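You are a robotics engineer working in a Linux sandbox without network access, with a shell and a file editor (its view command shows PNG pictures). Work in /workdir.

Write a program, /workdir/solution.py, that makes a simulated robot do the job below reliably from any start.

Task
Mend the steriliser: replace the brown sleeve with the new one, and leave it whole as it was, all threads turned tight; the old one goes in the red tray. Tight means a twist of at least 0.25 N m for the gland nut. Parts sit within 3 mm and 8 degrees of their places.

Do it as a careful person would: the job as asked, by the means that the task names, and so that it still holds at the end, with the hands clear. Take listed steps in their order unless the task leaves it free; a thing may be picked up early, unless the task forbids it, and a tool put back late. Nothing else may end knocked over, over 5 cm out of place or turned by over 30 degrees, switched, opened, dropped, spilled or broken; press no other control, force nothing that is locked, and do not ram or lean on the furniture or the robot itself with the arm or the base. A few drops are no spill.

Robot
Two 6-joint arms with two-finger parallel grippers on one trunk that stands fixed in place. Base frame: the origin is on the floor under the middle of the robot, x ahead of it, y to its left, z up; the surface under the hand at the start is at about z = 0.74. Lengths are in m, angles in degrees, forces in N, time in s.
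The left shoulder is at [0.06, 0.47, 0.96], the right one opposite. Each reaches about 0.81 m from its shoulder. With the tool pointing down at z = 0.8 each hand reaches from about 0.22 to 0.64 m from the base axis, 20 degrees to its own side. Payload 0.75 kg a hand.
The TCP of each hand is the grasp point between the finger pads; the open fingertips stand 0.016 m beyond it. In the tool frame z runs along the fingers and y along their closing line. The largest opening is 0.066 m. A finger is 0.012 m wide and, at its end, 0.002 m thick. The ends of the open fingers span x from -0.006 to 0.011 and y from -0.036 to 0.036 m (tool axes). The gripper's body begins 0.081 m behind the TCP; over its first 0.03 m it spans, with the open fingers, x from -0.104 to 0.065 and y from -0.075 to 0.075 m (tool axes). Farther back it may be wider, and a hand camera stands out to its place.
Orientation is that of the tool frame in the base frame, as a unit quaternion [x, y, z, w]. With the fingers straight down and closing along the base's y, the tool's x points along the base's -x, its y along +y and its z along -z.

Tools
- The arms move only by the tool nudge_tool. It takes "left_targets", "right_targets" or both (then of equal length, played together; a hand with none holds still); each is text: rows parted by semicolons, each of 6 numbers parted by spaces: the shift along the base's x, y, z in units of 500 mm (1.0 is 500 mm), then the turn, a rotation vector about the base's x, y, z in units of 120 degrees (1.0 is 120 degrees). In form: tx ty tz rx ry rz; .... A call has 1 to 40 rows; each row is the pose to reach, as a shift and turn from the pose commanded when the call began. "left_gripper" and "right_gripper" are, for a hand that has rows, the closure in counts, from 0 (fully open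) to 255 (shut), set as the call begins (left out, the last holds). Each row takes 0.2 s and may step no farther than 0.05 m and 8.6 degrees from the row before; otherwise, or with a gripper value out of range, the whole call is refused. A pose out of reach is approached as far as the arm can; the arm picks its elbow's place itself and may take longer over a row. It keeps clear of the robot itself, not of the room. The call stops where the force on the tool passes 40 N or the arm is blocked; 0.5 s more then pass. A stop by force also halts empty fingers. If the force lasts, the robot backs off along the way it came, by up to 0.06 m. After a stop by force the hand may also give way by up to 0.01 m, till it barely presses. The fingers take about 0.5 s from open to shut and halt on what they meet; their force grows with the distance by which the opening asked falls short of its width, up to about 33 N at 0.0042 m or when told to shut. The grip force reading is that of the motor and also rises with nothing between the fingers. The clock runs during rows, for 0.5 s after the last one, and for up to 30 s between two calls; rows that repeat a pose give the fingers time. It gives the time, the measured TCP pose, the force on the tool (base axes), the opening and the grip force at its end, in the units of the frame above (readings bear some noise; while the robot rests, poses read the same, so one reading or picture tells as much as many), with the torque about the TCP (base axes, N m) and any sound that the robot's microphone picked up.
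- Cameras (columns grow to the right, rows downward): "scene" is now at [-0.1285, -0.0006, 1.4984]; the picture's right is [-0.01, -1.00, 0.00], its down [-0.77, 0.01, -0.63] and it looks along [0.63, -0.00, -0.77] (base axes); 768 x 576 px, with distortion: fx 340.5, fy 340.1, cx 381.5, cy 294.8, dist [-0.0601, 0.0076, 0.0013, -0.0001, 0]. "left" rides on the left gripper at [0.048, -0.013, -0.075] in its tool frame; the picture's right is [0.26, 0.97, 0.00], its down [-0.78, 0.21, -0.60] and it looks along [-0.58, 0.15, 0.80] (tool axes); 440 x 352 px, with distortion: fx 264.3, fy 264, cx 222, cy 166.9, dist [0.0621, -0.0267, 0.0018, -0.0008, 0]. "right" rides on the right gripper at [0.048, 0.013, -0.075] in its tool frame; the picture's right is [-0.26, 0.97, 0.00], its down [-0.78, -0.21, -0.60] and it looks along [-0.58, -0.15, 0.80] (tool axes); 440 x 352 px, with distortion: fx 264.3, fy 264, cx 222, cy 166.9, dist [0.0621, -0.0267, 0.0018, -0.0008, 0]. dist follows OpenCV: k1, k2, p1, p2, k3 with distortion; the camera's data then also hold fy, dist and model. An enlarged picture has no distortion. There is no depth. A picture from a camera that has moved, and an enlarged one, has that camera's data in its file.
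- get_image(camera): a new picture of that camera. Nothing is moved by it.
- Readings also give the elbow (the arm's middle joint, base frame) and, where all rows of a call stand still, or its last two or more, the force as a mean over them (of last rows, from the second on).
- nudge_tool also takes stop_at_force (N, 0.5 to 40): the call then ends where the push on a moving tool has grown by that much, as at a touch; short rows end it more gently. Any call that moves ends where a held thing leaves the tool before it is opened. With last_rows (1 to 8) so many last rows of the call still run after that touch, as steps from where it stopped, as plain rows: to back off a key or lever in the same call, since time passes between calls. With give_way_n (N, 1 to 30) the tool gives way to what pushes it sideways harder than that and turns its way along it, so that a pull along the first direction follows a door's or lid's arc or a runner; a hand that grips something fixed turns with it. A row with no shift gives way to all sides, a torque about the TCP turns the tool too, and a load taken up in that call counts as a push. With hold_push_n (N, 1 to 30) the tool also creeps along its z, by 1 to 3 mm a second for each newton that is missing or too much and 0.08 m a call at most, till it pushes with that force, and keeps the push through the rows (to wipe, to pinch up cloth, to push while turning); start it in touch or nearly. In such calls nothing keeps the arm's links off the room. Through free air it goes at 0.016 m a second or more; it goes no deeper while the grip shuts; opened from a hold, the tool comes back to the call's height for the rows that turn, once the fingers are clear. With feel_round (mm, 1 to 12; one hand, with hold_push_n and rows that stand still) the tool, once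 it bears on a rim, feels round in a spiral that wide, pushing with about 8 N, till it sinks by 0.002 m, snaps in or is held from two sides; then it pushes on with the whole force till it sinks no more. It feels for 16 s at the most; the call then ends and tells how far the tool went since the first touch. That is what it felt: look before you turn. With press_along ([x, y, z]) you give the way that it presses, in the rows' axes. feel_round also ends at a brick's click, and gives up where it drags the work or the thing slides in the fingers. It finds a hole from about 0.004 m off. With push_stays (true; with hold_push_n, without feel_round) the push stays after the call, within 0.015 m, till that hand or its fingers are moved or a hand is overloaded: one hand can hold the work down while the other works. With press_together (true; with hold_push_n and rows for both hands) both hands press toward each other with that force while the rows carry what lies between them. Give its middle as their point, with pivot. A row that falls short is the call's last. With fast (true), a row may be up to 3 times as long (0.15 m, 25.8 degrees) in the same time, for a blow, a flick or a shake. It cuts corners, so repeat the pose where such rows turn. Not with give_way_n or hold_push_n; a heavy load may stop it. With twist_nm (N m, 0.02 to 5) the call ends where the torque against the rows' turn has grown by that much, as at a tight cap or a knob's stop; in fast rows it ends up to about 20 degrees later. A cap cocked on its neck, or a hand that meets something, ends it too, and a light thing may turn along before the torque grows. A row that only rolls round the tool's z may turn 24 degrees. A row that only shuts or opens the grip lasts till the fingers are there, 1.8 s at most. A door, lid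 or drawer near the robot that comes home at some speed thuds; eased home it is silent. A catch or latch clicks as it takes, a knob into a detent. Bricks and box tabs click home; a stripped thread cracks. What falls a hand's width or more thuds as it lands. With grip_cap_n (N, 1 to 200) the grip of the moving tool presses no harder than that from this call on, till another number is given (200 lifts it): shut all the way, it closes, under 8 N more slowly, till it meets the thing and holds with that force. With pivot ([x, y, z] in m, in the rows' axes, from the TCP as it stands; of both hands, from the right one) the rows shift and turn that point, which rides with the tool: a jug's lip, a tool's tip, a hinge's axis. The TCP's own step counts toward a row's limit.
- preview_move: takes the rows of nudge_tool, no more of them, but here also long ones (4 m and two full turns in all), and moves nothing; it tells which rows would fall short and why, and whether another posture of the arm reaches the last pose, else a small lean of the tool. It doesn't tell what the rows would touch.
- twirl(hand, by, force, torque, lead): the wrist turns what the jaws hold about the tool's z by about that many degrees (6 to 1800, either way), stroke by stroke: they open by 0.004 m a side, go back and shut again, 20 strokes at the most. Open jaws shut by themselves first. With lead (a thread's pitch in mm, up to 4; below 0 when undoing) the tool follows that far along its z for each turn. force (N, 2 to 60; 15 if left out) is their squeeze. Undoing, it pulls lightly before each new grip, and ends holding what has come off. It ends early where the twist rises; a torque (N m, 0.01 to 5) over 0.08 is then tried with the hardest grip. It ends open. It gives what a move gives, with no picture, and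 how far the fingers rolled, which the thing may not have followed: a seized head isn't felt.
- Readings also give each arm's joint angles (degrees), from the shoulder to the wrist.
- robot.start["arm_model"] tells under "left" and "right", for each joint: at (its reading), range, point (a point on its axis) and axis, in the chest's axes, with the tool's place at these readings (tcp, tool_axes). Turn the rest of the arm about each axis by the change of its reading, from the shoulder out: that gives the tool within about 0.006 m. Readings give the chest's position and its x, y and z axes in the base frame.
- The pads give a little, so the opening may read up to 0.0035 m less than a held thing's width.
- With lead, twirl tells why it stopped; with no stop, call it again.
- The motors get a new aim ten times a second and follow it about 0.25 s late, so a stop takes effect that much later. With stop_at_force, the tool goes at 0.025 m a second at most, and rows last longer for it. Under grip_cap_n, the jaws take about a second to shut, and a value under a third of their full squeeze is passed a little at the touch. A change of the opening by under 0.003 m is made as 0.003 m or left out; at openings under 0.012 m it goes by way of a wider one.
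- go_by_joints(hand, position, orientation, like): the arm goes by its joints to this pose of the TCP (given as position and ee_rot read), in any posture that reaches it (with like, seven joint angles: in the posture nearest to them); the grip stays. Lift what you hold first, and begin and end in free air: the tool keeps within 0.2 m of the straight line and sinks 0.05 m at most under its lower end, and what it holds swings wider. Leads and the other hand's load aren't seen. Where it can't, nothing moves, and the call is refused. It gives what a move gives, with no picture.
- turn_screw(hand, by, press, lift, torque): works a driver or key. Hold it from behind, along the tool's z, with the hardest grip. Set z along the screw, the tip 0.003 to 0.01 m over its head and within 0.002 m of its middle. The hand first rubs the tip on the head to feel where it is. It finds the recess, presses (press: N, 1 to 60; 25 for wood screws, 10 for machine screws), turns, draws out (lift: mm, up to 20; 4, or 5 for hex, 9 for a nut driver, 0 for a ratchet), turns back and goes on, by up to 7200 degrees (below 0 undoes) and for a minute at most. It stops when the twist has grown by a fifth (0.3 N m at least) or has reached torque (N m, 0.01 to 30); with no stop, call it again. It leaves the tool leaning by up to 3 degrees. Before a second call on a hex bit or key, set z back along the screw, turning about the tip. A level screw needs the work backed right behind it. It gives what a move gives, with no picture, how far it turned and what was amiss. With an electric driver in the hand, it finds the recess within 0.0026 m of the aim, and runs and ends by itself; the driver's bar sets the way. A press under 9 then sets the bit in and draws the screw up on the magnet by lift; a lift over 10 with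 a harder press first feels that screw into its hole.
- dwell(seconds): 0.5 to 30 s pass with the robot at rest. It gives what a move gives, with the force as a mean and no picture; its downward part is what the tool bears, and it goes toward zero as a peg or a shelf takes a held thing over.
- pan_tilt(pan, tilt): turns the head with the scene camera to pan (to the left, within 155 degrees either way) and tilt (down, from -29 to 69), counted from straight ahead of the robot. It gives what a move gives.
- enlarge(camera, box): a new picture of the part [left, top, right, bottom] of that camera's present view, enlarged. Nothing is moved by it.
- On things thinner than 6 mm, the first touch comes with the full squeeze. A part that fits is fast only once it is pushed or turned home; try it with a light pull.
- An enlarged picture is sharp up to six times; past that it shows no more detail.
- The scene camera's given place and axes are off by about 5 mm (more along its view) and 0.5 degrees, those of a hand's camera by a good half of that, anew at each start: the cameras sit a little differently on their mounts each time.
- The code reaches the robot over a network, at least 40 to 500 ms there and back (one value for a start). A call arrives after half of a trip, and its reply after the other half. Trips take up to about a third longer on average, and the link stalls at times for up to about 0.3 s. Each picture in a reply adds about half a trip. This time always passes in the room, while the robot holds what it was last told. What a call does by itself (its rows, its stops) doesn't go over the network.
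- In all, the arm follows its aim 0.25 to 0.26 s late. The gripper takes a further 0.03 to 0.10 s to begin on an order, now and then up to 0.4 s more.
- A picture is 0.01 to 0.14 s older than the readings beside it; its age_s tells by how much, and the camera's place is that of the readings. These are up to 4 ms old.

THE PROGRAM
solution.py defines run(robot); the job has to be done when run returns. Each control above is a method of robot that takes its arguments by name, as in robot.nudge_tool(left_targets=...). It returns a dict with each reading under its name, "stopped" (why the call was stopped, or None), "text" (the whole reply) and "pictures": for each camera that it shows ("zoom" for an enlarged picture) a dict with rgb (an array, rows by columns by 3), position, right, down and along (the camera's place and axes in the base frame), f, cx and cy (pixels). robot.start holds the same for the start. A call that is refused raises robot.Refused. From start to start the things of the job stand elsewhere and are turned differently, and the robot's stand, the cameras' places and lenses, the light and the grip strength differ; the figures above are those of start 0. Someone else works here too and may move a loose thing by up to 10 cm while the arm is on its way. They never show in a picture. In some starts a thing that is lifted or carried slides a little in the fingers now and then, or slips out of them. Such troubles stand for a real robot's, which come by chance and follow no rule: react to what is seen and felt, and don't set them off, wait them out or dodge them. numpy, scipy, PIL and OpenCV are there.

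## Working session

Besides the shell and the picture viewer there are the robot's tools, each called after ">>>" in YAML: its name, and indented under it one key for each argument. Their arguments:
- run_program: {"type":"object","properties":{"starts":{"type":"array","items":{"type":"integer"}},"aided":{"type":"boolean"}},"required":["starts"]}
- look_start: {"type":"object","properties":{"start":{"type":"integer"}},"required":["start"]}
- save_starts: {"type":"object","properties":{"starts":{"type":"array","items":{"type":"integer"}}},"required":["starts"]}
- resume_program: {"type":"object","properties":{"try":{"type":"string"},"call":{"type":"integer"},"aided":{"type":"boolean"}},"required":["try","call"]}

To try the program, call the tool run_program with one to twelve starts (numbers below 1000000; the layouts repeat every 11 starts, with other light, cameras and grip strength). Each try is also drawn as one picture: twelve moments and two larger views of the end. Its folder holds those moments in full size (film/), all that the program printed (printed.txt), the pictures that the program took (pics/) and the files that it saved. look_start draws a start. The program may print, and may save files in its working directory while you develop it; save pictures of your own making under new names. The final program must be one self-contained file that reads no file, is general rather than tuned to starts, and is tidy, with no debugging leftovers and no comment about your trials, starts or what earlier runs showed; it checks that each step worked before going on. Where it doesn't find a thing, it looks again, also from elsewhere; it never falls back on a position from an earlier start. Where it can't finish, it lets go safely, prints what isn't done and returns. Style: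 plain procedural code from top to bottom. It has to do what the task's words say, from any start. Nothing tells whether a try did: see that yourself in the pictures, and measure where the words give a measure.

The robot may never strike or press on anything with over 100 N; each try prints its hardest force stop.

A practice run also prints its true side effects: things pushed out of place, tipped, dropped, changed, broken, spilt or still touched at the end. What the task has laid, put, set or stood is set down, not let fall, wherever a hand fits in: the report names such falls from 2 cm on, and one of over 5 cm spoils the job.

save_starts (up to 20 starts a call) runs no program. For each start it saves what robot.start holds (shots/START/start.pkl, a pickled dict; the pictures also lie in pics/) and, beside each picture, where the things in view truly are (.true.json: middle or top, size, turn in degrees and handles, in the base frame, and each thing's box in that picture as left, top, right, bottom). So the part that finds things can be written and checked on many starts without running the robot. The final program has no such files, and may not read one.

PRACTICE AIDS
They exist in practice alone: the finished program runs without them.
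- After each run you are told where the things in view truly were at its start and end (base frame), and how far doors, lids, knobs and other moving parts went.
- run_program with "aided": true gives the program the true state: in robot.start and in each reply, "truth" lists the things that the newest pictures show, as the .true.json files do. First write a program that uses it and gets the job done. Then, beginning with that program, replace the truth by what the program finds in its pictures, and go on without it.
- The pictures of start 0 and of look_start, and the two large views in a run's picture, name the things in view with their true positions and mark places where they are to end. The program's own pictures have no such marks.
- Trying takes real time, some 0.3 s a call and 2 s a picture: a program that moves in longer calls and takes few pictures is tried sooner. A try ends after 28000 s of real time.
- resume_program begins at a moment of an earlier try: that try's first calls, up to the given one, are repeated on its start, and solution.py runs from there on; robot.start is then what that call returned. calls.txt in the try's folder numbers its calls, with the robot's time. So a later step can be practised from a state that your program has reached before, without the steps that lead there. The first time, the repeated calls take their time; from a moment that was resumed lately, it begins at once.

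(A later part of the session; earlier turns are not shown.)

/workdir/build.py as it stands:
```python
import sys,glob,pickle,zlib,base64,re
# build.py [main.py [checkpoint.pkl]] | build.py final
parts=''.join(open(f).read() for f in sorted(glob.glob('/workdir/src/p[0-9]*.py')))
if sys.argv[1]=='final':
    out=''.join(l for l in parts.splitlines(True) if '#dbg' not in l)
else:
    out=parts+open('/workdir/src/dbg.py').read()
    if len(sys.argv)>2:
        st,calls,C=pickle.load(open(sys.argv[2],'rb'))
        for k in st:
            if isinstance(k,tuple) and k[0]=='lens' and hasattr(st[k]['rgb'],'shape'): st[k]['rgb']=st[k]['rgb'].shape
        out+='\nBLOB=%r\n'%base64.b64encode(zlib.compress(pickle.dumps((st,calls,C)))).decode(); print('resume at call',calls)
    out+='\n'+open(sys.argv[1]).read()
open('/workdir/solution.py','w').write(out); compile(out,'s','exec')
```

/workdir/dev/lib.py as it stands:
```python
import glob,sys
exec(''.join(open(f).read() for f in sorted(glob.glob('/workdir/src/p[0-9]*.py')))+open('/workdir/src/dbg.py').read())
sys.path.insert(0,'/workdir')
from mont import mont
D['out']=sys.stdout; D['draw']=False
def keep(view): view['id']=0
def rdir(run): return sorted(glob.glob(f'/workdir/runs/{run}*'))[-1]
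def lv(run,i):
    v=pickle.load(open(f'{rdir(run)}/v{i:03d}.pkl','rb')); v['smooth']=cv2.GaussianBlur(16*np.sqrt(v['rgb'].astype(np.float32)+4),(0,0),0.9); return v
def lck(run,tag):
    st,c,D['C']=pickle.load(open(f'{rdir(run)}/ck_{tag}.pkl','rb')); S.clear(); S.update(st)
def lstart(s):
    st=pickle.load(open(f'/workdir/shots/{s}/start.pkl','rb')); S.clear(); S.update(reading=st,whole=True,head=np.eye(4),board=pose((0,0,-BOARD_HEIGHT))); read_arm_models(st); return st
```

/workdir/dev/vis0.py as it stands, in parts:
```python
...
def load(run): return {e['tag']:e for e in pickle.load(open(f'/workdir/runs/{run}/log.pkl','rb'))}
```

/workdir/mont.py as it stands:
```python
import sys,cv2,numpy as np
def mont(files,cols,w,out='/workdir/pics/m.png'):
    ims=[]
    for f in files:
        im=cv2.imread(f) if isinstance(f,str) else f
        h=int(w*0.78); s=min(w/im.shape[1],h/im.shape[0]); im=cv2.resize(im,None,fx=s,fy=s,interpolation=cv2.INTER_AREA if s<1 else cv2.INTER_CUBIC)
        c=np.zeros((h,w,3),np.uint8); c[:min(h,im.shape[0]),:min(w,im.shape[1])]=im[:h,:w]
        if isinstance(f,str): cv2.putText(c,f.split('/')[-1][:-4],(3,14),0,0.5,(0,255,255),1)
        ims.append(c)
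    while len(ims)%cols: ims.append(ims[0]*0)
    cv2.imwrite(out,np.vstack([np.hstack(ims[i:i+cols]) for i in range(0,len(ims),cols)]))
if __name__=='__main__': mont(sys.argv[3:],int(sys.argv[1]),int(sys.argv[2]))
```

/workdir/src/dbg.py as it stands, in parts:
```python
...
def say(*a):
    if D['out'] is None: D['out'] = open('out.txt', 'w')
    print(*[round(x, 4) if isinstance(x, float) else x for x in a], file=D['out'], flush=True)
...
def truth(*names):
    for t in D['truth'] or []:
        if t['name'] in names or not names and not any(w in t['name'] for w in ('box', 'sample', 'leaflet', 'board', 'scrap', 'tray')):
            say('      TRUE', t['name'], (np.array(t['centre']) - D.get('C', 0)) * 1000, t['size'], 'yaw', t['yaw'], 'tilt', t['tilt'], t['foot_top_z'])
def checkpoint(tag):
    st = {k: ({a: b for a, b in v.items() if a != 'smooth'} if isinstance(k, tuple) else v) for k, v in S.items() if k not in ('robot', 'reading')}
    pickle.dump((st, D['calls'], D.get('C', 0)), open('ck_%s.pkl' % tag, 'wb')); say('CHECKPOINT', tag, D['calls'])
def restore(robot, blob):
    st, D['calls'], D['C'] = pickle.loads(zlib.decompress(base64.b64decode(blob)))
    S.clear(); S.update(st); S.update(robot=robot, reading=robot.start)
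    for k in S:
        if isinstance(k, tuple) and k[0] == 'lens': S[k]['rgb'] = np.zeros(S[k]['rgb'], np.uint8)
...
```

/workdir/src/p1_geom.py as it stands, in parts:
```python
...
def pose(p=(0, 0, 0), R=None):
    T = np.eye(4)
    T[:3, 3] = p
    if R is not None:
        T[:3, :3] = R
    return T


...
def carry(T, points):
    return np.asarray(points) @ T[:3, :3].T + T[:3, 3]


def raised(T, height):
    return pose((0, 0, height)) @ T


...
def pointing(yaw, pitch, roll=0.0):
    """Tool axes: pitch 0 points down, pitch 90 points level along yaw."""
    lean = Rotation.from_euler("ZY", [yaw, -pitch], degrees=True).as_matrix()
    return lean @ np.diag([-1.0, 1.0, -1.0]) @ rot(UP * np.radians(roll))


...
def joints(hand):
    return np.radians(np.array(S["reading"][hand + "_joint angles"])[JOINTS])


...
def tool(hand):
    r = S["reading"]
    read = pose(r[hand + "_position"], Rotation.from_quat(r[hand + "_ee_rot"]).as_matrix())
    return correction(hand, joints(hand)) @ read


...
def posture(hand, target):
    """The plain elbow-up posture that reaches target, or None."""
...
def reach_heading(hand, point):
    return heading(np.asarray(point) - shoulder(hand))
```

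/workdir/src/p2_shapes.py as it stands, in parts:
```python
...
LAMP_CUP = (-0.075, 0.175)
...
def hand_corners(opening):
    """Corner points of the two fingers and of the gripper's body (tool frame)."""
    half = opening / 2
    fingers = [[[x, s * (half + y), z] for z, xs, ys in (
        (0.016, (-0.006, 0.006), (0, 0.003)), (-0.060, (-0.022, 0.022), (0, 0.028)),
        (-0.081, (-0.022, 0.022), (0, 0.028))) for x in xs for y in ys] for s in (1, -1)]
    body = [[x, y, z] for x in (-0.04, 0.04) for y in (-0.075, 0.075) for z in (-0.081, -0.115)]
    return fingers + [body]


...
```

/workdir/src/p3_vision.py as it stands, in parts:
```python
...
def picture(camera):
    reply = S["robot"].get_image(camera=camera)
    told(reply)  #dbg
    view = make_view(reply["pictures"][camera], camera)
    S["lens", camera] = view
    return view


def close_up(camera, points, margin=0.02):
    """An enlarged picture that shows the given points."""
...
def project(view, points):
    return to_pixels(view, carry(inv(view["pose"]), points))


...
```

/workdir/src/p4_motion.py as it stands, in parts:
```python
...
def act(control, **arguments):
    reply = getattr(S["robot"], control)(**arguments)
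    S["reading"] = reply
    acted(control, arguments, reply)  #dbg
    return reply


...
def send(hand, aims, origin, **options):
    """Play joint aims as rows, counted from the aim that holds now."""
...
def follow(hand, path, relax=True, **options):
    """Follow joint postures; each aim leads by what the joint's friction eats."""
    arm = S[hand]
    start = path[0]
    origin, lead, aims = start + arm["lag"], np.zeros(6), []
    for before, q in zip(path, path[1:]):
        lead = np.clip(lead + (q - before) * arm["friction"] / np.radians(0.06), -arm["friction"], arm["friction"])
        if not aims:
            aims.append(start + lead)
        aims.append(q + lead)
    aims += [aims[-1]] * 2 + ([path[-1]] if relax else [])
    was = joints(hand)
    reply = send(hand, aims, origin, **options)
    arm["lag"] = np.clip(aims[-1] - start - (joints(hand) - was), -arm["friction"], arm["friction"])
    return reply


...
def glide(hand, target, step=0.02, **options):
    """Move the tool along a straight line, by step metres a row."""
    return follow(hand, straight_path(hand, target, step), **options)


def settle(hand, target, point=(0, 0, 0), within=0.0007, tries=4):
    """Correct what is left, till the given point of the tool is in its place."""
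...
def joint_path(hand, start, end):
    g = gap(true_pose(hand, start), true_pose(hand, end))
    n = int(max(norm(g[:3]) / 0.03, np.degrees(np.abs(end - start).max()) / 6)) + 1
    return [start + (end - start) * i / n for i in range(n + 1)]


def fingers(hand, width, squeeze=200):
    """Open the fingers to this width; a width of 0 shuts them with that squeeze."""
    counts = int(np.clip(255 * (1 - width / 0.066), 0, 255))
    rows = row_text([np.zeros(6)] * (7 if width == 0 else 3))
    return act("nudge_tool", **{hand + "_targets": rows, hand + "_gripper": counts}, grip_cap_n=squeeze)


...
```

View /workdir/pics/m.png

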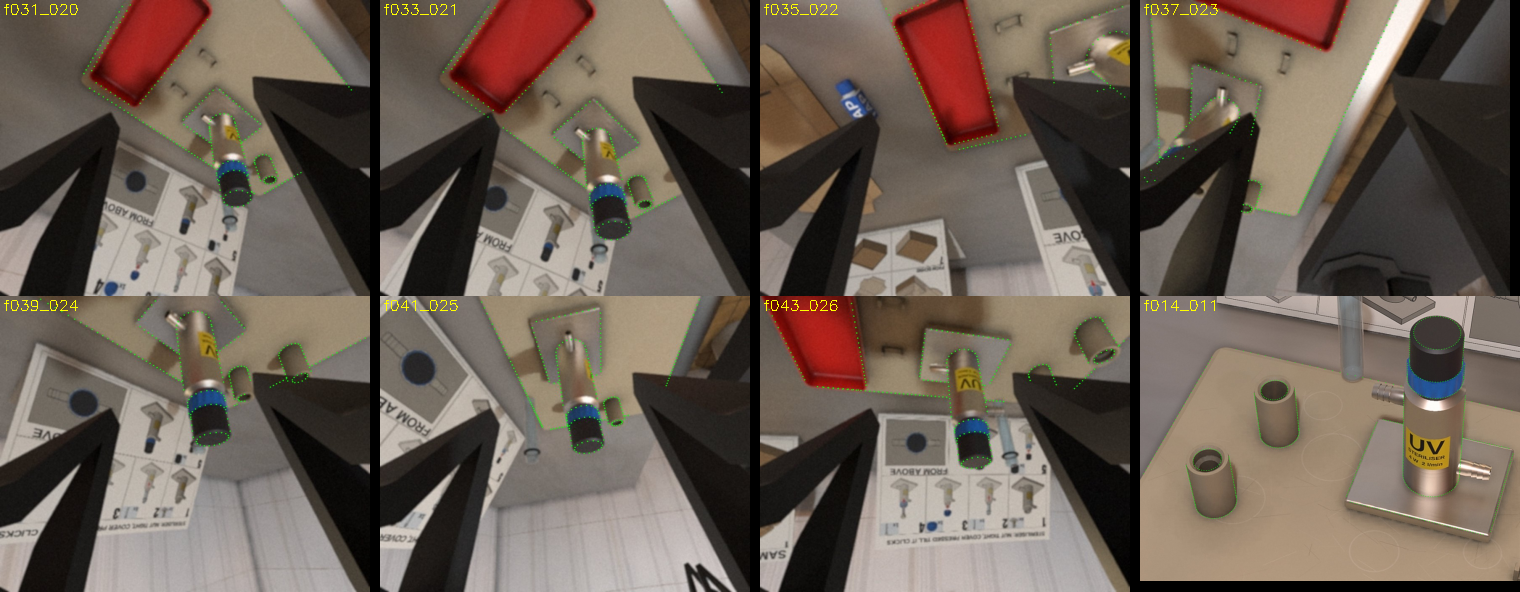

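```bash
cd /workdir/dev; ls ../runs/007_start2/v*.pkl | tail -2; cat > t7.py <<'EOF'
from lib import *
lck('007','ready'); ims=[]
for f in sorted(glob.glob(rdir('007')+'/v*.pkl'))[-2:]:
    v=lv('007',int(f[-7:-4])); T=v['hands'][0][1]
    im=cv2.resize((255*(v['rgb'][...,::-1]/255.)**.55).astype(np.uint8),None,fx=1.3,fy=1.3,interpolation=cv2.INTER_CUBIC)
    for sy in(1,-1):
        for x,col in((-.006,(0,0,255)),(.006,(0,255,0)),(.026,(255,0,0))):
            for z in(0.016,0,-.02,-.04,-.06,-.08):
                u=project(v,carry(T,[x,sy*.033,z])); cv2.circle(im,tuple(np.round(u*1.3).astype(int)),2,col,-1)
    ims.append(im[:,130:870])
cv2.imwrite('/workdir/pics/m.png',np.hstack(ims))
EOF
python3 t7.py
```

```text
../runs/007_start2/v050.pkl
../runs/007_start2/v056.pkl
```

View /workdir/pics/m.png

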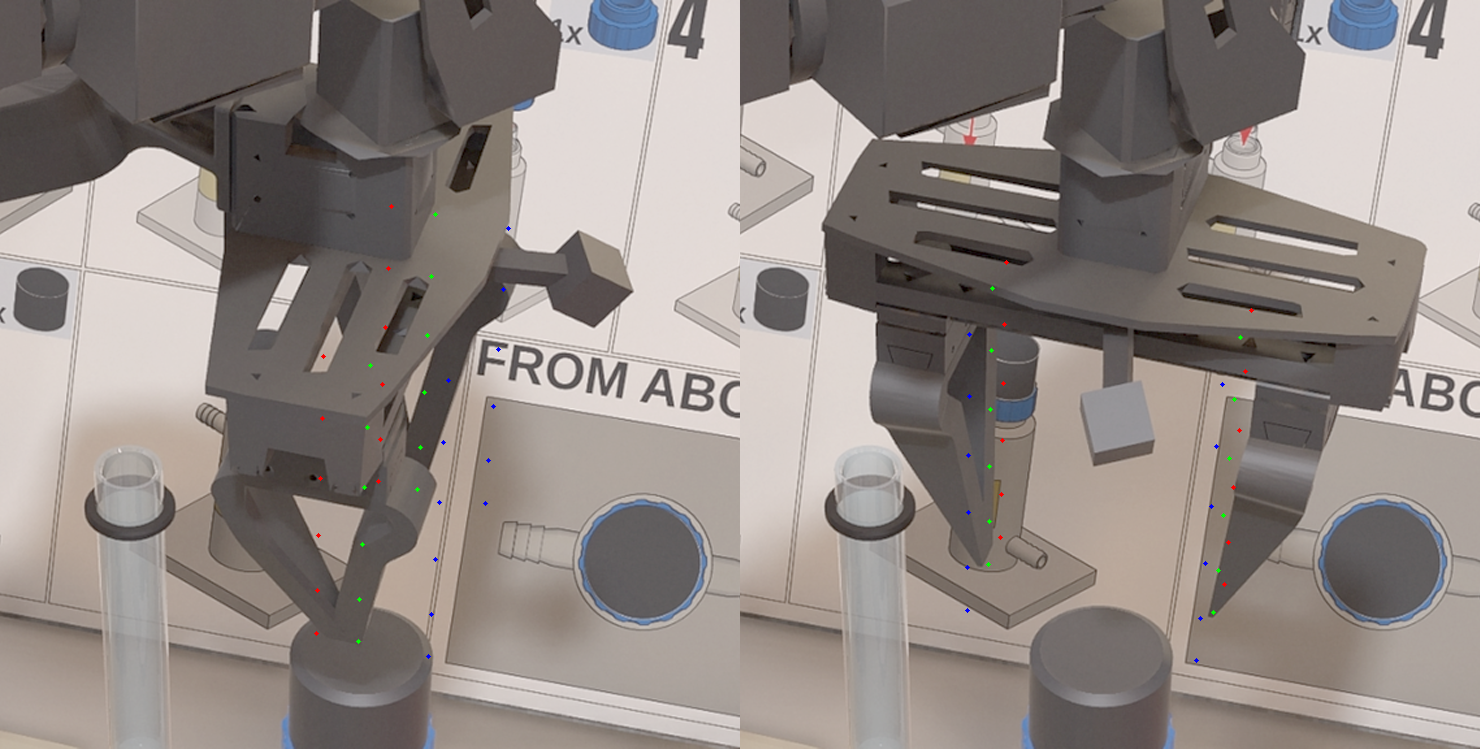

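```bash
cd /workdir; python3 - <<'EOF'
s=open('src/p4_motion.py').read()
s=s.replace('''    was = joints(hand)
    reply = send(hand, aims, origin, **options)
    arm["lag"] = np.clip(aims[-1] - start - (joints(hand) - was), -arm["friction"], arm["friction"])
    return reply''','''    reply = send(hand, aims, origin, **options)
    arm["lag"] = np.zeros(6) if relax or reply["stopped"] else lead
    return reply''')
open('src/p4_motion.py','w').write(s)
s=open('src/p2_shapes.py').read()
a=s.index('    fingers = [[[x, s'); b=s.index('    body = ')
s=s[:a]+'''    fingers = [[[x, s * (half + y), z] for z, xs, ys in (
        (0.016, (-0.006, 0.007), (0, 0.003)), (-0.040, (-0.033, 0.029), (0.012, 0.034)),
        (-0.081, (-0.022, 0.022), (0, 0.034))) for x in xs for y in ys] for s in (1, -1)]
'''+s[b:]
open('src/p2_shapes.py','w').write(s)
EOF
cat > dev/m2.py <<'EOF'
def goto(h,T):
    follow(h,joint_path(h,joints(h),posture(h,T)))
def run(robot):
    restore(robot,BLOB)
    h='left'; yaw=reach_heading(h,(0,0,0)); R=pointing(yaw,0)
    goto('right',pose((0,-0.2,0.2),pointing(90,35)))
    goto(h,pose((0,0,0.24),R)); T=pose((0,0,0.176),R); glide(h,raised(T,.035)); settle(h,raised(T,.035)); glide(h,T); settle(h,T)
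    picture(h); fingers(h,0); picture(h); truth()
    for i in range(3):
        glide(h,raised(tool(h),0.012),step=0.004,relax=False); close_up('scene',[(0,0,.1),(0,0,.22)]); truth()
    glide(h,raised(T,0.06)); picture(h); picture('right'); close_up('right',[(0,0,.13),(0,0,.25)]); close_up('scene',[(0,0,.1),(0,0,.25)]); truth()
    P=pose((-0.13,0.06,0.022),pointing(reach_heading(h,(-0.13,0.06,0)),0))
    glide(h,raised(P,0.21),step=.03); glide(h,raised(P,0.02),step=.03); settle(h,raised(P,.02)); glide(h,raised(P,-0.002),step=0.004)
    close_up('scene',[(-.13,.06,0),(-.13,.06,.06)]); truth()
    fingers(h,0.066); glide(h,raised(P,0.06)); picture(h); truth(); glide(h,raised(P,0.22),step=.04)
    close_up('right',[(0,0,.13),(0,0,.19)]); close_up('scene',[(0,0,.1),(0,0,.2)]); truth()
    checkpoint('cover')
EOF
python3 build.py dev/m2.py runs/007_start2/ck_ready.pkl
```

```text
resume at call 44
```

>>> resume_program:
  try: "007_start2"
  call: 44
  aided: true

```text
start 2: the program ran to its end; ended at 188 s after 40 calls; force stops 0; side effects: none; picture: runs/008_start2/film.png
truly, at the start (base frame, m): new sleeve middle [0.538, 0.267, 0.823], turned 131.0 degrees; gland nut middle [0.436, 0.16, 0.9], turned -90.0 degrees; lamp cover middle [0.436, 0.16, 0.921], turned -90.0 degrees; scrap top [0.406, -0.035, 0.754], turned -90.0 degrees; lamp chamber middle [0.436, 0.16, 0.822], turned -90.0 degrees; red tray middle [0.406, -0.035, 0.765], turned -90.0 degrees; beige work board middle [0.391, 0.16, 0.775], turned -90.0 degrees; blue water sample middle [0.396, -0.195, 0.754], turned -178.0 degrees; steriliser leaflet middle [0.706, 0.232, 0.873], turned -88.0 degrees; brown sample box left front ear middle [0.309, -0.282, 0.741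], turned to -0.0 degrees (shut 90.0, open 0.0); brown sample box left side middle [0.399, -0.282, 0.741], turned to 0.0 degrees (shut 90.0, open 0.0); brown sample box left back ear middle [0.487, -0.282, 0.741], turned to 0.0 degrees (shut 90.0, open 0.0)
truly, at the end (base frame, m): new sleeve middle [0.538, 0.267, 0.823], turned 131.0 degrees; lamp tube middle [0.436, 0.16, 0.857], turned -90.0 degrees; gland nut middle [0.436, 0.16, 0.9], turned -90.0 degrees; lamp cover middle [0.308, 0.22, 0.766], turned -96.0 degrees; brown sleeve middle [0.436, 0.16, 0.842], turned -90.0 degrees; scrap top [0.406, -0.035, 0.754], turned -90.0 degrees; red tray middle [0.406, -0.035, 0.765], turned -90.0 degrees; lamp chamber middle [0.436, 0.16, 0.822], turned -90.0 degrees; blue water sample middle [0.396, -0.195, 0.754], turned -178.0 degrees; beige work board middle [0.391, 0.16, 0.775], turned -90.0 degrees; brown sample box left side middle [0.399, -0.282, 0.741], turned to 0.0 degrees (shut 90.0, open 0.0); brown sample box left back ear middle [0.487, -0.282, 0.741], turned to 0.0 degrees (shut 90.0, open 0.0); brown sample box left front ear middle [0.309, -0.282, 0.741], turned to -0.0 degrees (shut 90.0, open 0.0); brown sample box left lid wing middle [0.573, -0.292, 0.741], turned to 0.0 degrees (shut 90.0, open 0.0); steriliser leaflet middle [0.706, 0.232, 0.873], turned -88.0 degrees; brown sample box middle [0.399, -0.385, 0.741], turned -90.0 degrees
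truly, parts that move: brown sample box left front ear turns from 90 (shut) to 0 (open) degrees: -0 at the start, -0 to -0 on the way, -0 at the end; brown sample box left side turns from 90 (shut) to 0 (open) degrees: 0 at the start, 0 to 0 on the way, 0 at the end; brown sample box left back ear turns from 90 (shut) to 0 (open) degrees: 0 at the start, 0 to 0 on the way, 0 at the end; brown sample box inner wall turns from 90 (shut) to 0 (open) degrees: 0 at the start, 0 to 0 on the way, 0 at the end; brown sample box wall top turns from 90 (shut) to 0 (open) degrees: -0 at the start, -0 to -0 on the way, -0 at the end; brown sample box right front ear turns from 90 (shut) to 0 (open) degrees: -0 at the start, -0 to -0 on the way, -0 at the end; brown sample box front wall turns from 90 (shut) to 0 (open) degrees: -0 at the start, -0 to -0 on the way, -0 at the end; brown sample box right side turns from 90 (shut) to 0 (open) degrees: 0 at the start, 0 to 0 on the way, 0 at the end
```

```bash
cd /workdir; R=$(ls -d runs/* | tail -1); echo $R; grep -v 'TRUE new\|TRUE lamp cha' $R/out.txt | cut -c1-250; grep 'TRUE lamp cha' $R/out.txt | sort | uniq -c;  ls $R/v*.pkl | xargs -n1 basename | tr '\n' ' '
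```

```text
runs/008_start2
  #45 t116 nudge_ r  p [  -2.9 -200.4  191.4] F [-5.3, -3.4, -0.7] Tz -0.05 o 0.0659 0.0
  #46 t120 nudge_ l  p [  1.    2.2 233.1] F [-1.4, 1.8, -0.4] Tz -0.02 o 0.0659 0.1
  #47 t122 nudge_ l  p [  0.2  -1.2 208.4] F [1.4, -1.5, 0.3] Tz 0.01 o 0.0659 0.0
settle left [-0.15  1.16  2.56 -0.11  0.03  0.12]
  #48 t124 nudge_ l  p [ -1.1   0.4 208.4] F [-0.3, -0.6, -0.6] Tz 0.01 o 0.0659 0.0
settle left [ 1.12 -0.35  2.61 -0.13 -0.69 -0.1 ]
  #49 t126 nudge_ l  p [  1.4   0.4 208.8] F [4.9, -4.4, 2.3] Tz 0.03 o 0.0659 0.1
settle left [-1.39 -0.43  2.15 -0.18  0.18 -0.13]
  #50 t128 nudge_ l  p [ -0.2   0.2 209.8] F [3.6, -3.0, 0.4] Tz 0.04 o 0.0659 0.0
settle left [ 0.23 -0.16  1.16 -0.05 -0.11  0.37]
  #51 t130 nudge_ l  p [ -0.2   0.1 212.2] F [0.7, -1.9, -1.2] Tz -0.04 o 0.0659 0.1
  #52 t132 nudge_ l  p [ -0.8   0.8 183.7] F [-3.1, 2.7, -0.4] Tz -0.03 o 0.0659 0.1
settle left [ 0.84 -0.82 -7.66  0.58  0.64  0.06]
  #53 t135 nudge_ l  p [ -1.7  -0.5 173.8] F [-3.2, 0.8, -0.8] Tz 0.0 o 0.0659 0.1
settle left [ 1.66  0.48  2.17 -0.23 -0.29  0.16]
  #54 t137 nudge_ l  p [  2.8  -0.3 176.7] F [1.2, -0.4, 1.6] Tz -0.02 o 0.0659 0.0
settle left [-2.79  0.28 -0.73  0.36  0.36 -0.2 ]
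  #55 t139 nudge_ l  p [ -0.2   0.7 176. ] F [3.5, -2.5, 1.5] Tz 0.01 o 0.0659 0.0
settle left [ 0.23 -0.71 -0.03 -0.41 -0.1   0.17]
  #56 t141 nudge_ l  p [ -1.1  -0.9 174.2] F [4.0, -3.6, 0.6] Tz 0.0 o 0.0659 0.1
  #58 t144 nudge_ l {'left_gripper': 255, 'grip_cap_n': 200} p [ -1.4  -1.1 173.9] F [3.7, -2.9, 3.8] Tz 0.01 o 0.0405 27.0
      TRUE gland nut [  0.   0. 150.] [0.046, 0.046, 0.026] yaw -90.0 tilt 0 [0.887, 0.913]
      TRUE lamp cover [  0.   0. 171.] [0.042, 0.042, 0.033] yaw -90.0 tilt 0 [0.904, 0.937]
  #60 t147 nudge_ l  p [ -1.8  -0.5 180.4] F [-1.1, 0.4, -2.7] Tz 0.01 o 0.0405 27.0 heard: pop
      TRUE gland nut [  0.   0. 150.] [0.046, 0.046, 0.026] yaw -90.0 tilt 0 [0.887, 0.913]
      TRUE lamp cover [  0.   1. 177.] [0.042, 0.042, 0.033] yaw -90.0 tilt 1 [0.911, 0.944]
  #62 t151 nudge_ l  p [ -0.9  -0.9 191.5] F [-0.4, -0.1, -3.9] Tz 0.0 o 0.0405 27.0
      TRUE gland nut [  0.   0. 150.] [0.046, 0.046, 0.026] yaw -90.0 tilt 0 [0.887, 0.913]
      TRUE lamp cover [  0.   0. 188.] [0.042, 0.042, 0.033] yaw -90.0 tilt 1 [0.921, 0.955]
  #64 t154 nudge_ l  p [ -0.9  -0.8 204.5] F [-1.0, 0.3, -3.3] Tz 0.02 o 0.0405 26.6
      TRUE lamp tube [  0.   0. 107.] [0.028, 0.028, 0.148] yaw -90.0 tilt 0 [0.783, 0.931]
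      TRUE gland nut [  0.   0. 150.] [0.046, 0.046, 0.026] yaw -90.0 tilt 0 [0.887, 0.913]
      TRUE lamp cover [  1.   0. 201.] [0.042, 0.042, 0.033] yaw -90.0 tilt 1 [0.934, 0.968]
  #66 t157 nudge_ l  p [  1.4  -0.2 234.9] F [-1.4, 1.0, -2.3] Tz -0.05 o 0.0405 27.0
      TRUE lamp tube [  0.   0. 107.] [0.028, 0.028, 0.148] yaw -90.0 tilt 0 [0.783, 0.931]
      TRUE gland nut [  0.   0. 150.] [0.046, 0.046, 0.026] yaw -90.0 tilt 0 [0.887, 0.913]
      TRUE lamp cover [  3.   1. 232.] [0.042, 0.042, 0.033] yaw -91.0 tilt 1 [0.965, 0.999]
      TRUE brown sleeve [ 0.  0. 92.] [0.031, 0.031, 0.146] yaw -90.0 tilt 0 [0.769, 0.915]
  #71 t163 nudge_ l  p [-130.7   59.1  241.3] F [0.3, -1.0, -0.5] Tz 0.01 o 0.0405 27.5
  #72 t166 nudge_ l  p [-130.4   62.5   46.3] F [-1.1, 1.9, 0.3] Tz -0.01 o 0.0405 27.1
settle left [ 0.42 -2.54 -4.35  0.23  0.05 -0.16]
  #73 t168 nudge_ l  p [-131.9   60.8   40.9] F [-0.3, 1.1, 1.2] Tz -0.03 o 0.0405 26.8
settle left [ 1.86 -0.82  1.08 -0.11 -0.18  0.45]
  #74 t170 nudge_ l  p [-131.9   60.6   41.1] F [-0.5, 0.2, -0.8] Tz -0.01 o 0.0405 26.6
settle left [ 1.87 -0.63  0.87 -0.11 -0.19 -0.06]
  #75 t172 nudge_ l  p [-129.1   59.6   42.3] F [0.1, 0.2, -0.5] Tz -0.01 o 0.0405 27.5
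settle left [-0.93  0.39 -0.26  0.18  0.19  0.05]
  #76 t174 nudge_ l  p [-130.6   59.7   42.3] F [-0.4, -0.3, -1.1] Tz 0.02 o 0.0405 26.9
  #77 t177 nudge_ l  p [-128.4   59.    22. ] F [0.3, -2.0, 0.1] Tz 0.01 o 0.0405 26.9
      TRUE lamp tube [  0.   0. 107.] [0.028, 0.028, 0.148] yaw -90.0 tilt 0 [0.783, 0.931]
      TRUE gland nut [  0.   0. 150.] [0.046, 0.046, 0.026] yaw -90.0 tilt 0 [0.887, 0.913]
      TRUE lamp cover [-127.   60.   19.] [0.042, 0.042, 0.033] yaw -97.0 tilt 1 [0.752, 0.785]
      TRUE brown sleeve [ 0.  0. 92.] [0.031, 0.031, 0.146] yaw -90.0 tilt 0 [0.769, 0.915]
  #79 t180 nudge_ l {'left_gripper': 0, 'grip_cap_n': 200} p [-128.6   59.2   21.9] F [1.2, -0.6, 1.0] Tz 0.02 o 0.0655 0.0
  #80 t182 nudge_ l  p [-129.9   59.8   78.1] F [0.4, -1.6, -1.3] Tz 0.05 o 0.0655 0.0
      TRUE lamp tube [  0.   0. 107.] [0.028, 0.028, 0.148] yaw -90.0 tilt 0 [0.783, 0.931]
      TRUE gland nut [  0.   0. 150.] [0.046, 0.046, 0.026] yaw -90.0 tilt 0 [0.887, 0.913]
      TRUE lamp cover [-128.   60.   16.] [0.042, 0.042, 0.033] yaw -96.0 tilt 0 [0.75, 0.783]
      TRUE brown sleeve [ 0.  0. 92.] [0.031, 0.031, 0.146] yaw -90.0 tilt 0 [0.769, 0.915]
  #82 t186 nudge_ l  p [-128.6   61.3  239.5] F [-0.1, 0.2, -1.2] Tz 0.02 o 0.0655 0.1
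      TRUE lamp tube [  0.   0. 107.] [0.028, 0.028, 0.148] yaw -90.0 tilt 0 [0.783, 0.931]
      TRUE gland nut [  0.   0. 150.] [0.046, 0.046, 0.026] yaw -90.0 tilt 0 [0.887, 0.913]
      TRUE lamp cover [-128.   60.   16.] [0.042, 0.042, 0.033] yaw -96.0 tilt 0 [0.75, 0.783]
      TRUE brown sleeve [ 0.  0. 92.] [0.031, 0.031, 0.146] yaw -90.0 tilt 0 [0.769, 0.915]
CHECKPOINT cover 84
      8       TRUE lamp chamber [ 0.  0. 72.] [0.13, 0.1, 0.145] yaw -90.0 tilt 0 [0.75, 0.895]
v057.pkl v059.pkl v061.pkl v063.pkl v065.pkl v067.pkl v068.pkl v069.pkl v070.pkl v078.pkl v081.pkl v083.pkl v084.pkl 
```

```bash
cd /workdir; cat > vm.py <<'EOF'
import sys,pickle,glob,cv2,numpy as np
from mont import mont
run=sorted(glob.glob(f'/workdir/runs/{sys.argv[1]}*'))[-1]; ims=[]
for i in sys.argv[4:]:
    v=pickle.load(open(f'{run}/v{int(i):03d}.pkl','rb')); im=(255*(v['rgb'][...,::-1]/255.)**.8).astype(np.uint8)
    if v['camera']!='scene': im=im[::-1,::-1].copy()
    cv2.putText(im,i,(5,25),0,.8,(0,255,255),2); ims.append(im)
mont(ims,int(sys.argv[2]),int(sys.argv[3]))
EOF
python3 vm.py 008 3 480 59 67 68 69 83 84
```

```text
(no output)
```

View /workdir/pics/m.png

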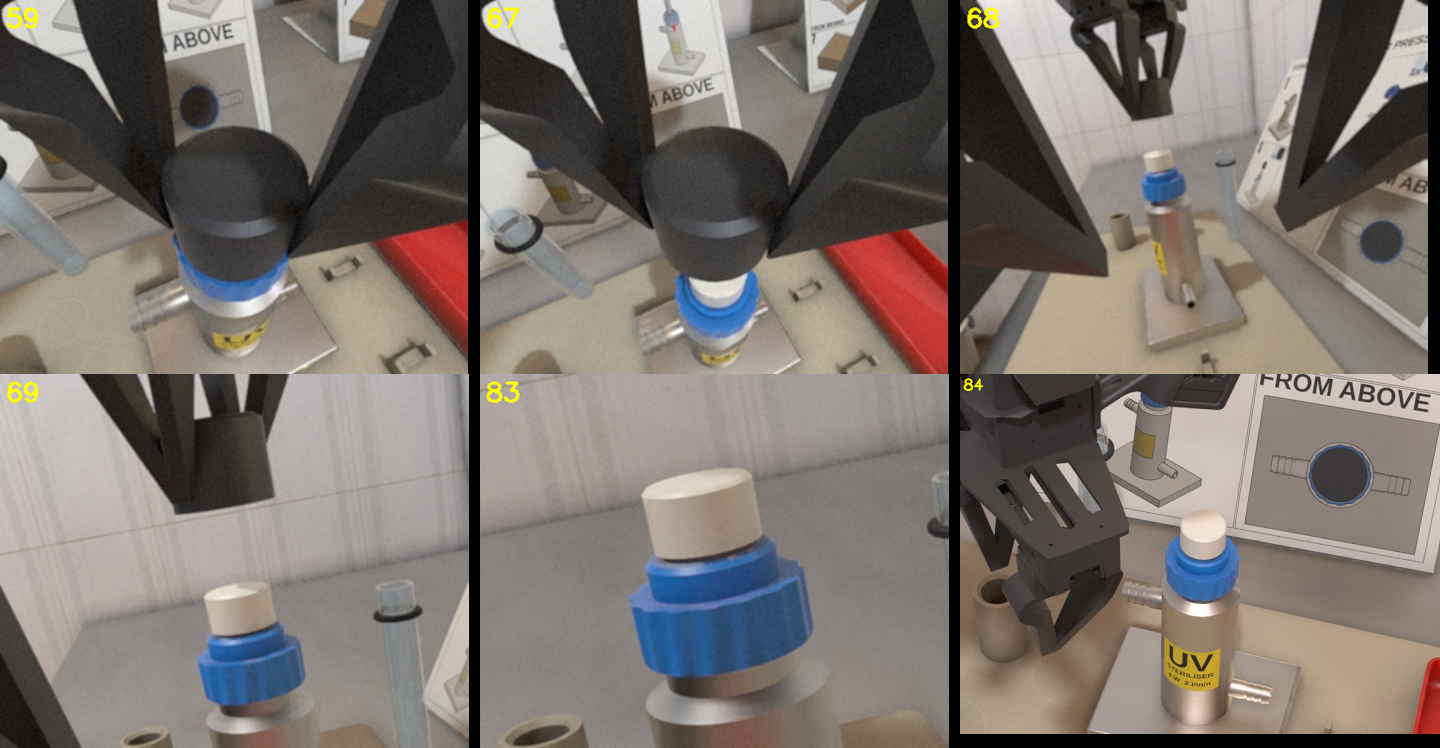

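```bash
cd /workdir; head -2 runs/008_start2/calls.txt; tail -2 runs/008_start2/calls.txt; cat > dev/m3.py <<'EOF'
def goto(h,T):
    follow(h,joint_path(h,joints(h),posture(h,T)))
def run(robot):
    restore(robot,BLOB)
    h='left'; yaw=reach_heading(h,(0,0,0)); G=pose((0,0,-0.009))
    T=pose((0,0,0.175),pointing(yaw,40))@G
    goto(h,raised(T,0.06)); fingers(h,0.05); glide(h,raised(T,.02)); settle(h,raised(T,.02),tries=2); glide(h,T); settle(h,T,tries=2)
    fingers(h,0,20); close_up('right',[(0,0,.13),(0,0,.2)]); truth('lamp tube')
    glide(h,raised(T,0.07),step=0.008,relax=False); close_up('right',[(0,0,.13),(0,0,.27)]); truth('lamp tube','brown sleeve')
    glide(h,raised(T,0.155),step=0.008); close_up('right',[(0,0,.13),(0,0,.22)]); close_up('scene',[(0,0,.13),(0,0,.35)]); picture('right'); truth('lamp tube','brown sleeve')
    P=pose(LAMP_CUP+(0.175+0.155,),pointing(reach_heading(h,LAMP_CUP+(0,))-0,30+10))@G
    say(np.degrees(posture(h,P)),np.degrees(posture(h,raised(P,-.18))))
    glide(h,P,step=.03); glide(h,raised(P,-0.11),step=.02);  settle(h,raised(P,-0.11),tries=2); close_up('scene',[LAMP_CUP+(0,),LAMP_CUP+(.22,)]); truth('lamp tube')
    glide(h,raised(P,-0.19),step=0.005,stop_at_force=8); close_up('scene',[LAMP_CUP+(0,),LAMP_CUP+(.22,)]); truth('lamp tube')
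    fingers(h,0.05); glide(h,raised(tool(h),0.12)); close_up('scene',[LAMP_CUP+(0,),LAMP_CUP+(.22,)]); truth('lamp tube')
    T=pose((0,0,0.155),pointing(yaw,0))
    goto(h,raised(T,.07)); fingers(h,0.066); glide(h,raised(T,.025)); settle(h,raised(T,.025),tries=2); glide(h,T); settle(h,T,tries=2)
    close_up('right',[(0,0,.13),(0,0,.19)]); picture(h)
    checkpoint('nut')
    for i in range(2):
        act('twirl',hand=h,by=-400,force=30,lead=-2); close_up('right',[(0,0,.13),(0,0,.19)]); truth('gland nut','lamp chamber','brown sleeve'); say(np.degrees(joints(h)))
EOF
python3 build.py dev/m3.py runs/008_start2/ck_cover.pkl
```

```text
1 3.2 s nudge_tool
2 4.9 s nudge_tool
83 186.3 s enlarge
84 187.0 s enlarge
resume at call 84
```

>>> resume_program:
  try: "008_start2"
  call: 84
  aided: true

```text
start 2: the program ran to its end; ended at 366 s after 40 calls; force stops 0; side effects: none; picture: runs/009_start2/film.png
truly, at the start (base frame, m): new sleeve middle [0.538, 0.267, 0.823], turned 131.0 degrees; gland nut middle [0.436, 0.16, 0.9], turned -90.0 degrees; lamp cover middle [0.436, 0.16, 0.921], turned -90.0 degrees; scrap top [0.406, -0.035, 0.754], turned -90.0 degrees; lamp chamber middle [0.436, 0.16, 0.822], turned -90.0 degrees; red tray middle [0.406, -0.035, 0.765], turned -90.0 degrees; beige work board middle [0.391, 0.16, 0.775], turned -90.0 degrees; blue water sample middle [0.396, -0.195, 0.754], turned -178.0 degrees; steriliser leaflet middle [0.706, 0.232, 0.873], turned -88.0 degrees; brown sample box left front ear middle [0.309, -0.282, 0.741], turned to -0.0 degrees (shut 90.0, open 0.0); brown sample box left side middle [0.399, -0.282, 0.741], turned to 0.0 degrees (shut 90.0, open 0.0); brown sample box left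 back ear middle [0.487, -0.282, 0.741], turned to 0.0 degrees (shut 90.0, open 0.0)
truly, at the end (base frame, m): new sleeve middle [0.538, 0.267, 0.823], turned 131.0 degrees; lamp tube middle [0.361, 0.335, 0.824], turned -71.0 degrees; gland nut middle [0.436, 0.162, 0.904], turned -15.0 degrees; lamp cover middle [0.308, 0.22, 0.766], turned -96.0 degrees; brown sleeve middle [0.436, 0.162, 0.842], turned -90.0 degrees; scrap top [0.406, -0.035, 0.754], turned -90.0 degrees; lamp chamber middle [0.436, 0.162, 0.822], turned -90.0 degrees; beige work board middle [0.391, 0.16, 0.775], turned -90.0 degrees; red tray middle [0.406, -0.035, 0.765], turned -90.0 degrees; blue water sample middle [0.396, -0.195, 0.754], turned -178.0 degrees; steriliser leaflet middle [0.706, 0.232, 0.873], turned -88.0 degrees; brown sample box left side middle [0.399, -0.282, 0.741], turned to 0.0 degrees (shut 90.0, open 0.0); brown sample box left back ear middle [0.487, -0.282, 0.741], turned to 0.0 degrees (shut 90.0, open 0.0); brown sample box left front ear middle [0.309, -0.282, 0.741], turned to -0.0 degrees (shut 90.0, open 0.0); brown sample box left lid wing middle [0.573, -0.292, 0.741], turned to 0.0 degrees (shut 90.0, open 0.0); brown sample box middle [0.399, -0.385, 0.741], turned -90.0 degrees
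truly, parts that move: brown sample box left front ear turns from 90 (shut) to 0 (open) degrees: -0 at the start, -0 to -0 on the way, -0 at the end; brown sample box left side turns from 90 (shut) to 0 (open) degrees: 0 at the start, 0 to 0 on the way, 0 at the end; brown sample box left back ear turns from 90 (shut) to 0 (open) degrees: 0 at the start, 0 to 0 on the way, 0 at the end; brown sample box wall top turns from 90 (shut) to 0 (open) degrees: -0 at the start, -0 to -0 on the way, -0 at the end; brown sample box inner wall turns from 90 (shut) to 0 (open) degrees: 0 at the start, 0 to 0 on the way, 0 at the end; brown sample box front wall turns from 90 (shut) to 0 (open) degrees: -0 at the start, -0 to -0 on the way, -0 at the end; brown sample box back wall turns from 90 (shut) to 0 (open) degrees: -0 at the start, -0 to -0 on the way, -0 at the end; brown sample box left lid wing turns from 90 (shut) to 0 (open) degrees: 0 at the start, 0 to 0 on the way, 0 at the end
```

```bash
cd /workdir; R=$(ls -d runs/* | tail -1); echo $R; grep -v '^settle' $R/out.txt | cut -c1-450;  ls $R/v*.pkl | xargs -n1 basename | tr '\n' ' '
```

```text
runs/009_start2
  #85 t191 nudge_ l  p [ -4.2   2.4 244. ] F [-0.2, 0.5, -0.9] Tz 0.02 o 0.0655 0.1
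  #86 t192 nudge_ l {'left_gripper': 61, 'grip_cap_n': 200} p [ -4.2   2.3 244.1] F [-0.3, 0.0, 0.3] Tz -0.01 o 0.0505 0.1
  #87 t195 nudge_ l  p [ -5.8   3.6 201.7] F [-0.1, -0.1, 1.3] Tz 0.02 o 0.0505 0.0
  #88 t197 nudge_ l  p [ -5.3   4.1 201.1] F [-1.0, 0.0, 0.2] Tz -0.01 o 0.0505 0.0
  #89 t199 nudge_ l  p [ -3.4   3.4 202.9] F [-0.4, 0.8, -0.6] Tz -0.02 o 0.0505 0.1
  #90 t201 nudge_ l  p [ -4.5   2.7 183.7] F [0.3, -0.8, 0.7] Tz -0.01 o 0.0505 0.0
  #91 t203 nudge_ l  p [ -4.9   4.9 180.3] F [-2.2, 1.2, -0.6] Tz 0.01 o 0.0505 0.1
  #92 t205 nudge_ l  p [ -5.2   3.2 181.3] F [-2.3, 1.4, -0.7] Tz 0.0 o 0.0505 0.0
  #93 t208 nudge_ l {'left_gripper': 255, 'grip_cap_n': 20} p [ -5.    2.9 181.7] F [-3.7, 1.1, 0.4] Tz -0.03 o 0.0268 15.5
      TRUE lamp tube [  1.   1. 107.] [0.028, 0.028, 0.148] yaw -89.0 tilt 0 [0.783, 0.931]
  #95 t213 nudge_ l  p [ -2.6   3.3 242.7] F [-1.2, -0.1, -3.6] Tz -0.01 o 0.0268 15.8
      TRUE lamp tube [  2.   1. 156.] [0.028, 0.028, 0.148] yaw -87.0 tilt 1 [0.831, 0.98]
      TRUE brown sleeve [ 0.  0. 92.] [0.031, 0.031, 0.146] yaw -90.0 tilt 0 [0.769, 0.915]
  #97 t218 nudge_ l  p [ -1.4   1.  339.8] F [4.3, -3.0, 0.7] Tz 0.0 o 0.0268 15.9
      TRUE lamp tube [  3.  -2. 252.] [0.028, 0.028, 0.148] yaw -87.0 tilt 1 [0.928, 1.077]
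      TRUE brown sleeve [ 0.  0. 92.] [0.031, 0.031, 0.146] yaw -90.0 tilt 0 [0.769, 0.915]
[ 23.8  -29.97 121.46  -0.68  50.59  -0.  ] [ 23.83 -14.59 147.42  -0.88   9.25   0.22]
  #101 t223 nudge_ l  p [-82.2 178.6 345.9] F [1.3, -0.1, 1.3] Tz 0.02 o 0.0268 15.5
  #102 t226 nudge_ l  p [-80.2 176.8 227.6] F [0.4, -0.5, 0.0] Tz 0.02 o 0.0268 15.7
  #103 t228 nudge_ l  p [-81.4 177.9 225.3] F [3.4, -1.8, 0.8] Tz 0.01 o 0.0268 15.8
  #104 t230 nudge_ l  p [-81.2 177.7 225.8] F [2.8, -1.6, -1.0] Tz 0.02 o 0.0268 15.9
      TRUE lamp tube [-78. 176. 139.] [0.028, 0.028, 0.148] yaw -71.0 tilt 2 [0.814, 0.963]
  #106 t235 nudge_ l {'stop_at_force': 8} p [-78.5 176.4 160.8] F [0.6, 0.4, 2.2] Tz 0.02 o 0.0268 15.6 stopped in row 18 (left hand): the force on the tool changed by as much as was asked; the commanded pose now lies on the row's line, as far along as the tool got
      TRUE lamp tube [-74. 175.  74.] [0.028, 0.028, 0.148] yaw -71.0 tilt 1 [0.75, 0.898]
  #108 t238 nudge_ l {'left_gripper': 61, 'grip_cap_n': 200} p [-80.2 176.6 159. ] F [-0.8, -1.1, -0.9] Tz 0.0 o 0.0507 0.2
  #109 t241 nudge_ l  p [-78.6 175.2 277.3] F [2.1, -0.4, 0.7] Tz 0.02 o 0.0507 0.1
      TRUE lamp tube [-75. 175.  74.] [0.028, 0.028, 0.148] yaw -71.0 tilt 0 [0.75, 0.898]
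  #111 t246 nudge_ l  p [ -0.4   1.7 223.1] F [-1.9, 3.3, -0.7] Tz -0.01 o 0.0507 0.1
  #112 t248 nudge_ l {'left_gripper': 0, 'grip_cap_n': 200} p [  0.2   1.8 223.4] F [-2.2, 0.9, -0.7] Tz 0.02 o 0.0657 0.1
  #113 t250 nudge_ l  p [  0.5  -0.5 179.6] F [3.1, -2.0, 1.2] Tz 0.0 o 0.0657 0.2
  #114 t252 nudge_ l  p [ -0.1   0.5 176.4] F [3.9, -3.3, 1.2] Tz 0.0 o 0.0657 0.0
  #115 t255 nudge_ l  p [ -2.    0.5 177.1] F [-3.6, 3.2, -1.8] Tz -0.01 o 0.0657 0.0
  #116 t257 nudge_ l  p [  1.6   0.1 162.4] F [-1.0, 0.1, 0.7] Tz 0.02 o 0.0657 0.1
  #117 t259 nudge_ l  p [ -0.9  -0.4 154.1] F [2.4, -1.8, 0.1] Tz -0.02 o 0.0657 0.1
  #118 t261 nudge_ l  p [ -1.6   1.3 154.4] F [-4.0, 3.9, -1.2] Tz 0.0 o 0.0657 0.0
CHECKPOINT nut 120
  #121 t308 twirl l {'by': -400, 'force': 30, 'lead': -2} p [  0.3  -0.1 156. ] F [-0.7, 0.2, -0.3] Tz -0.01 o 0.0655 0.0 fingers rolled: -400.0 strokes: 4
      TRUE gland nut [  0.   1. 152.] [0.046, 0.046, 0.026] yaw -53.0 tilt 0 [0.889, 0.915]
      TRUE brown sleeve [ 0.  1. 92.] [0.031, 0.031, 0.146] yaw -90.0 tilt 0 [0.769, 0.915]
      TRUE lamp chamber [ 0.  1. 72.] [0.13, 0.1, 0.145] yaw -90.0 tilt 0 [0.75, 0.895]
[39.2 30.8 74.9 -0.9 76.6 38.8]
  #123 t365 twirl l {'by': -400, 'force': 30, 'lead': -2} p [  0.5   2.  156.9] F [-1.2, 0.9, -0.7] Tz 0.0 o 0.0659 0.0 fingers rolled: -400.0 strokes: 4
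      TRUE gland nut [  0.   2. 154.] [0.046, 0.046, 0.026] yaw -15.0 tilt 0 [0.891, 0.917]
      TRUE brown sleeve [ 0.  2. 92.] [0.031, 0.031, 0.146] yaw -90.0 tilt 0 [0.769, 0.915]
      TRUE lamp chamber [ 0.  2. 72.] [0.13, 0.1, 0.145] yaw -90.0 tilt 0 [0.75, 0.895]
[38.8 30.7 74.9 -0.5 76.9 93.5]
v094.pkl v096.pkl v098.pkl v099.pkl v100.pkl v105.pkl v107.pkl v110.pkl v119.pkl v120.pkl v122.pkl v124.pkl 
```

```bash
cd /workdir; python3 vm.py 009 4 380 94 96 98 99 100 105 107 124
```

```text
(no output)
```

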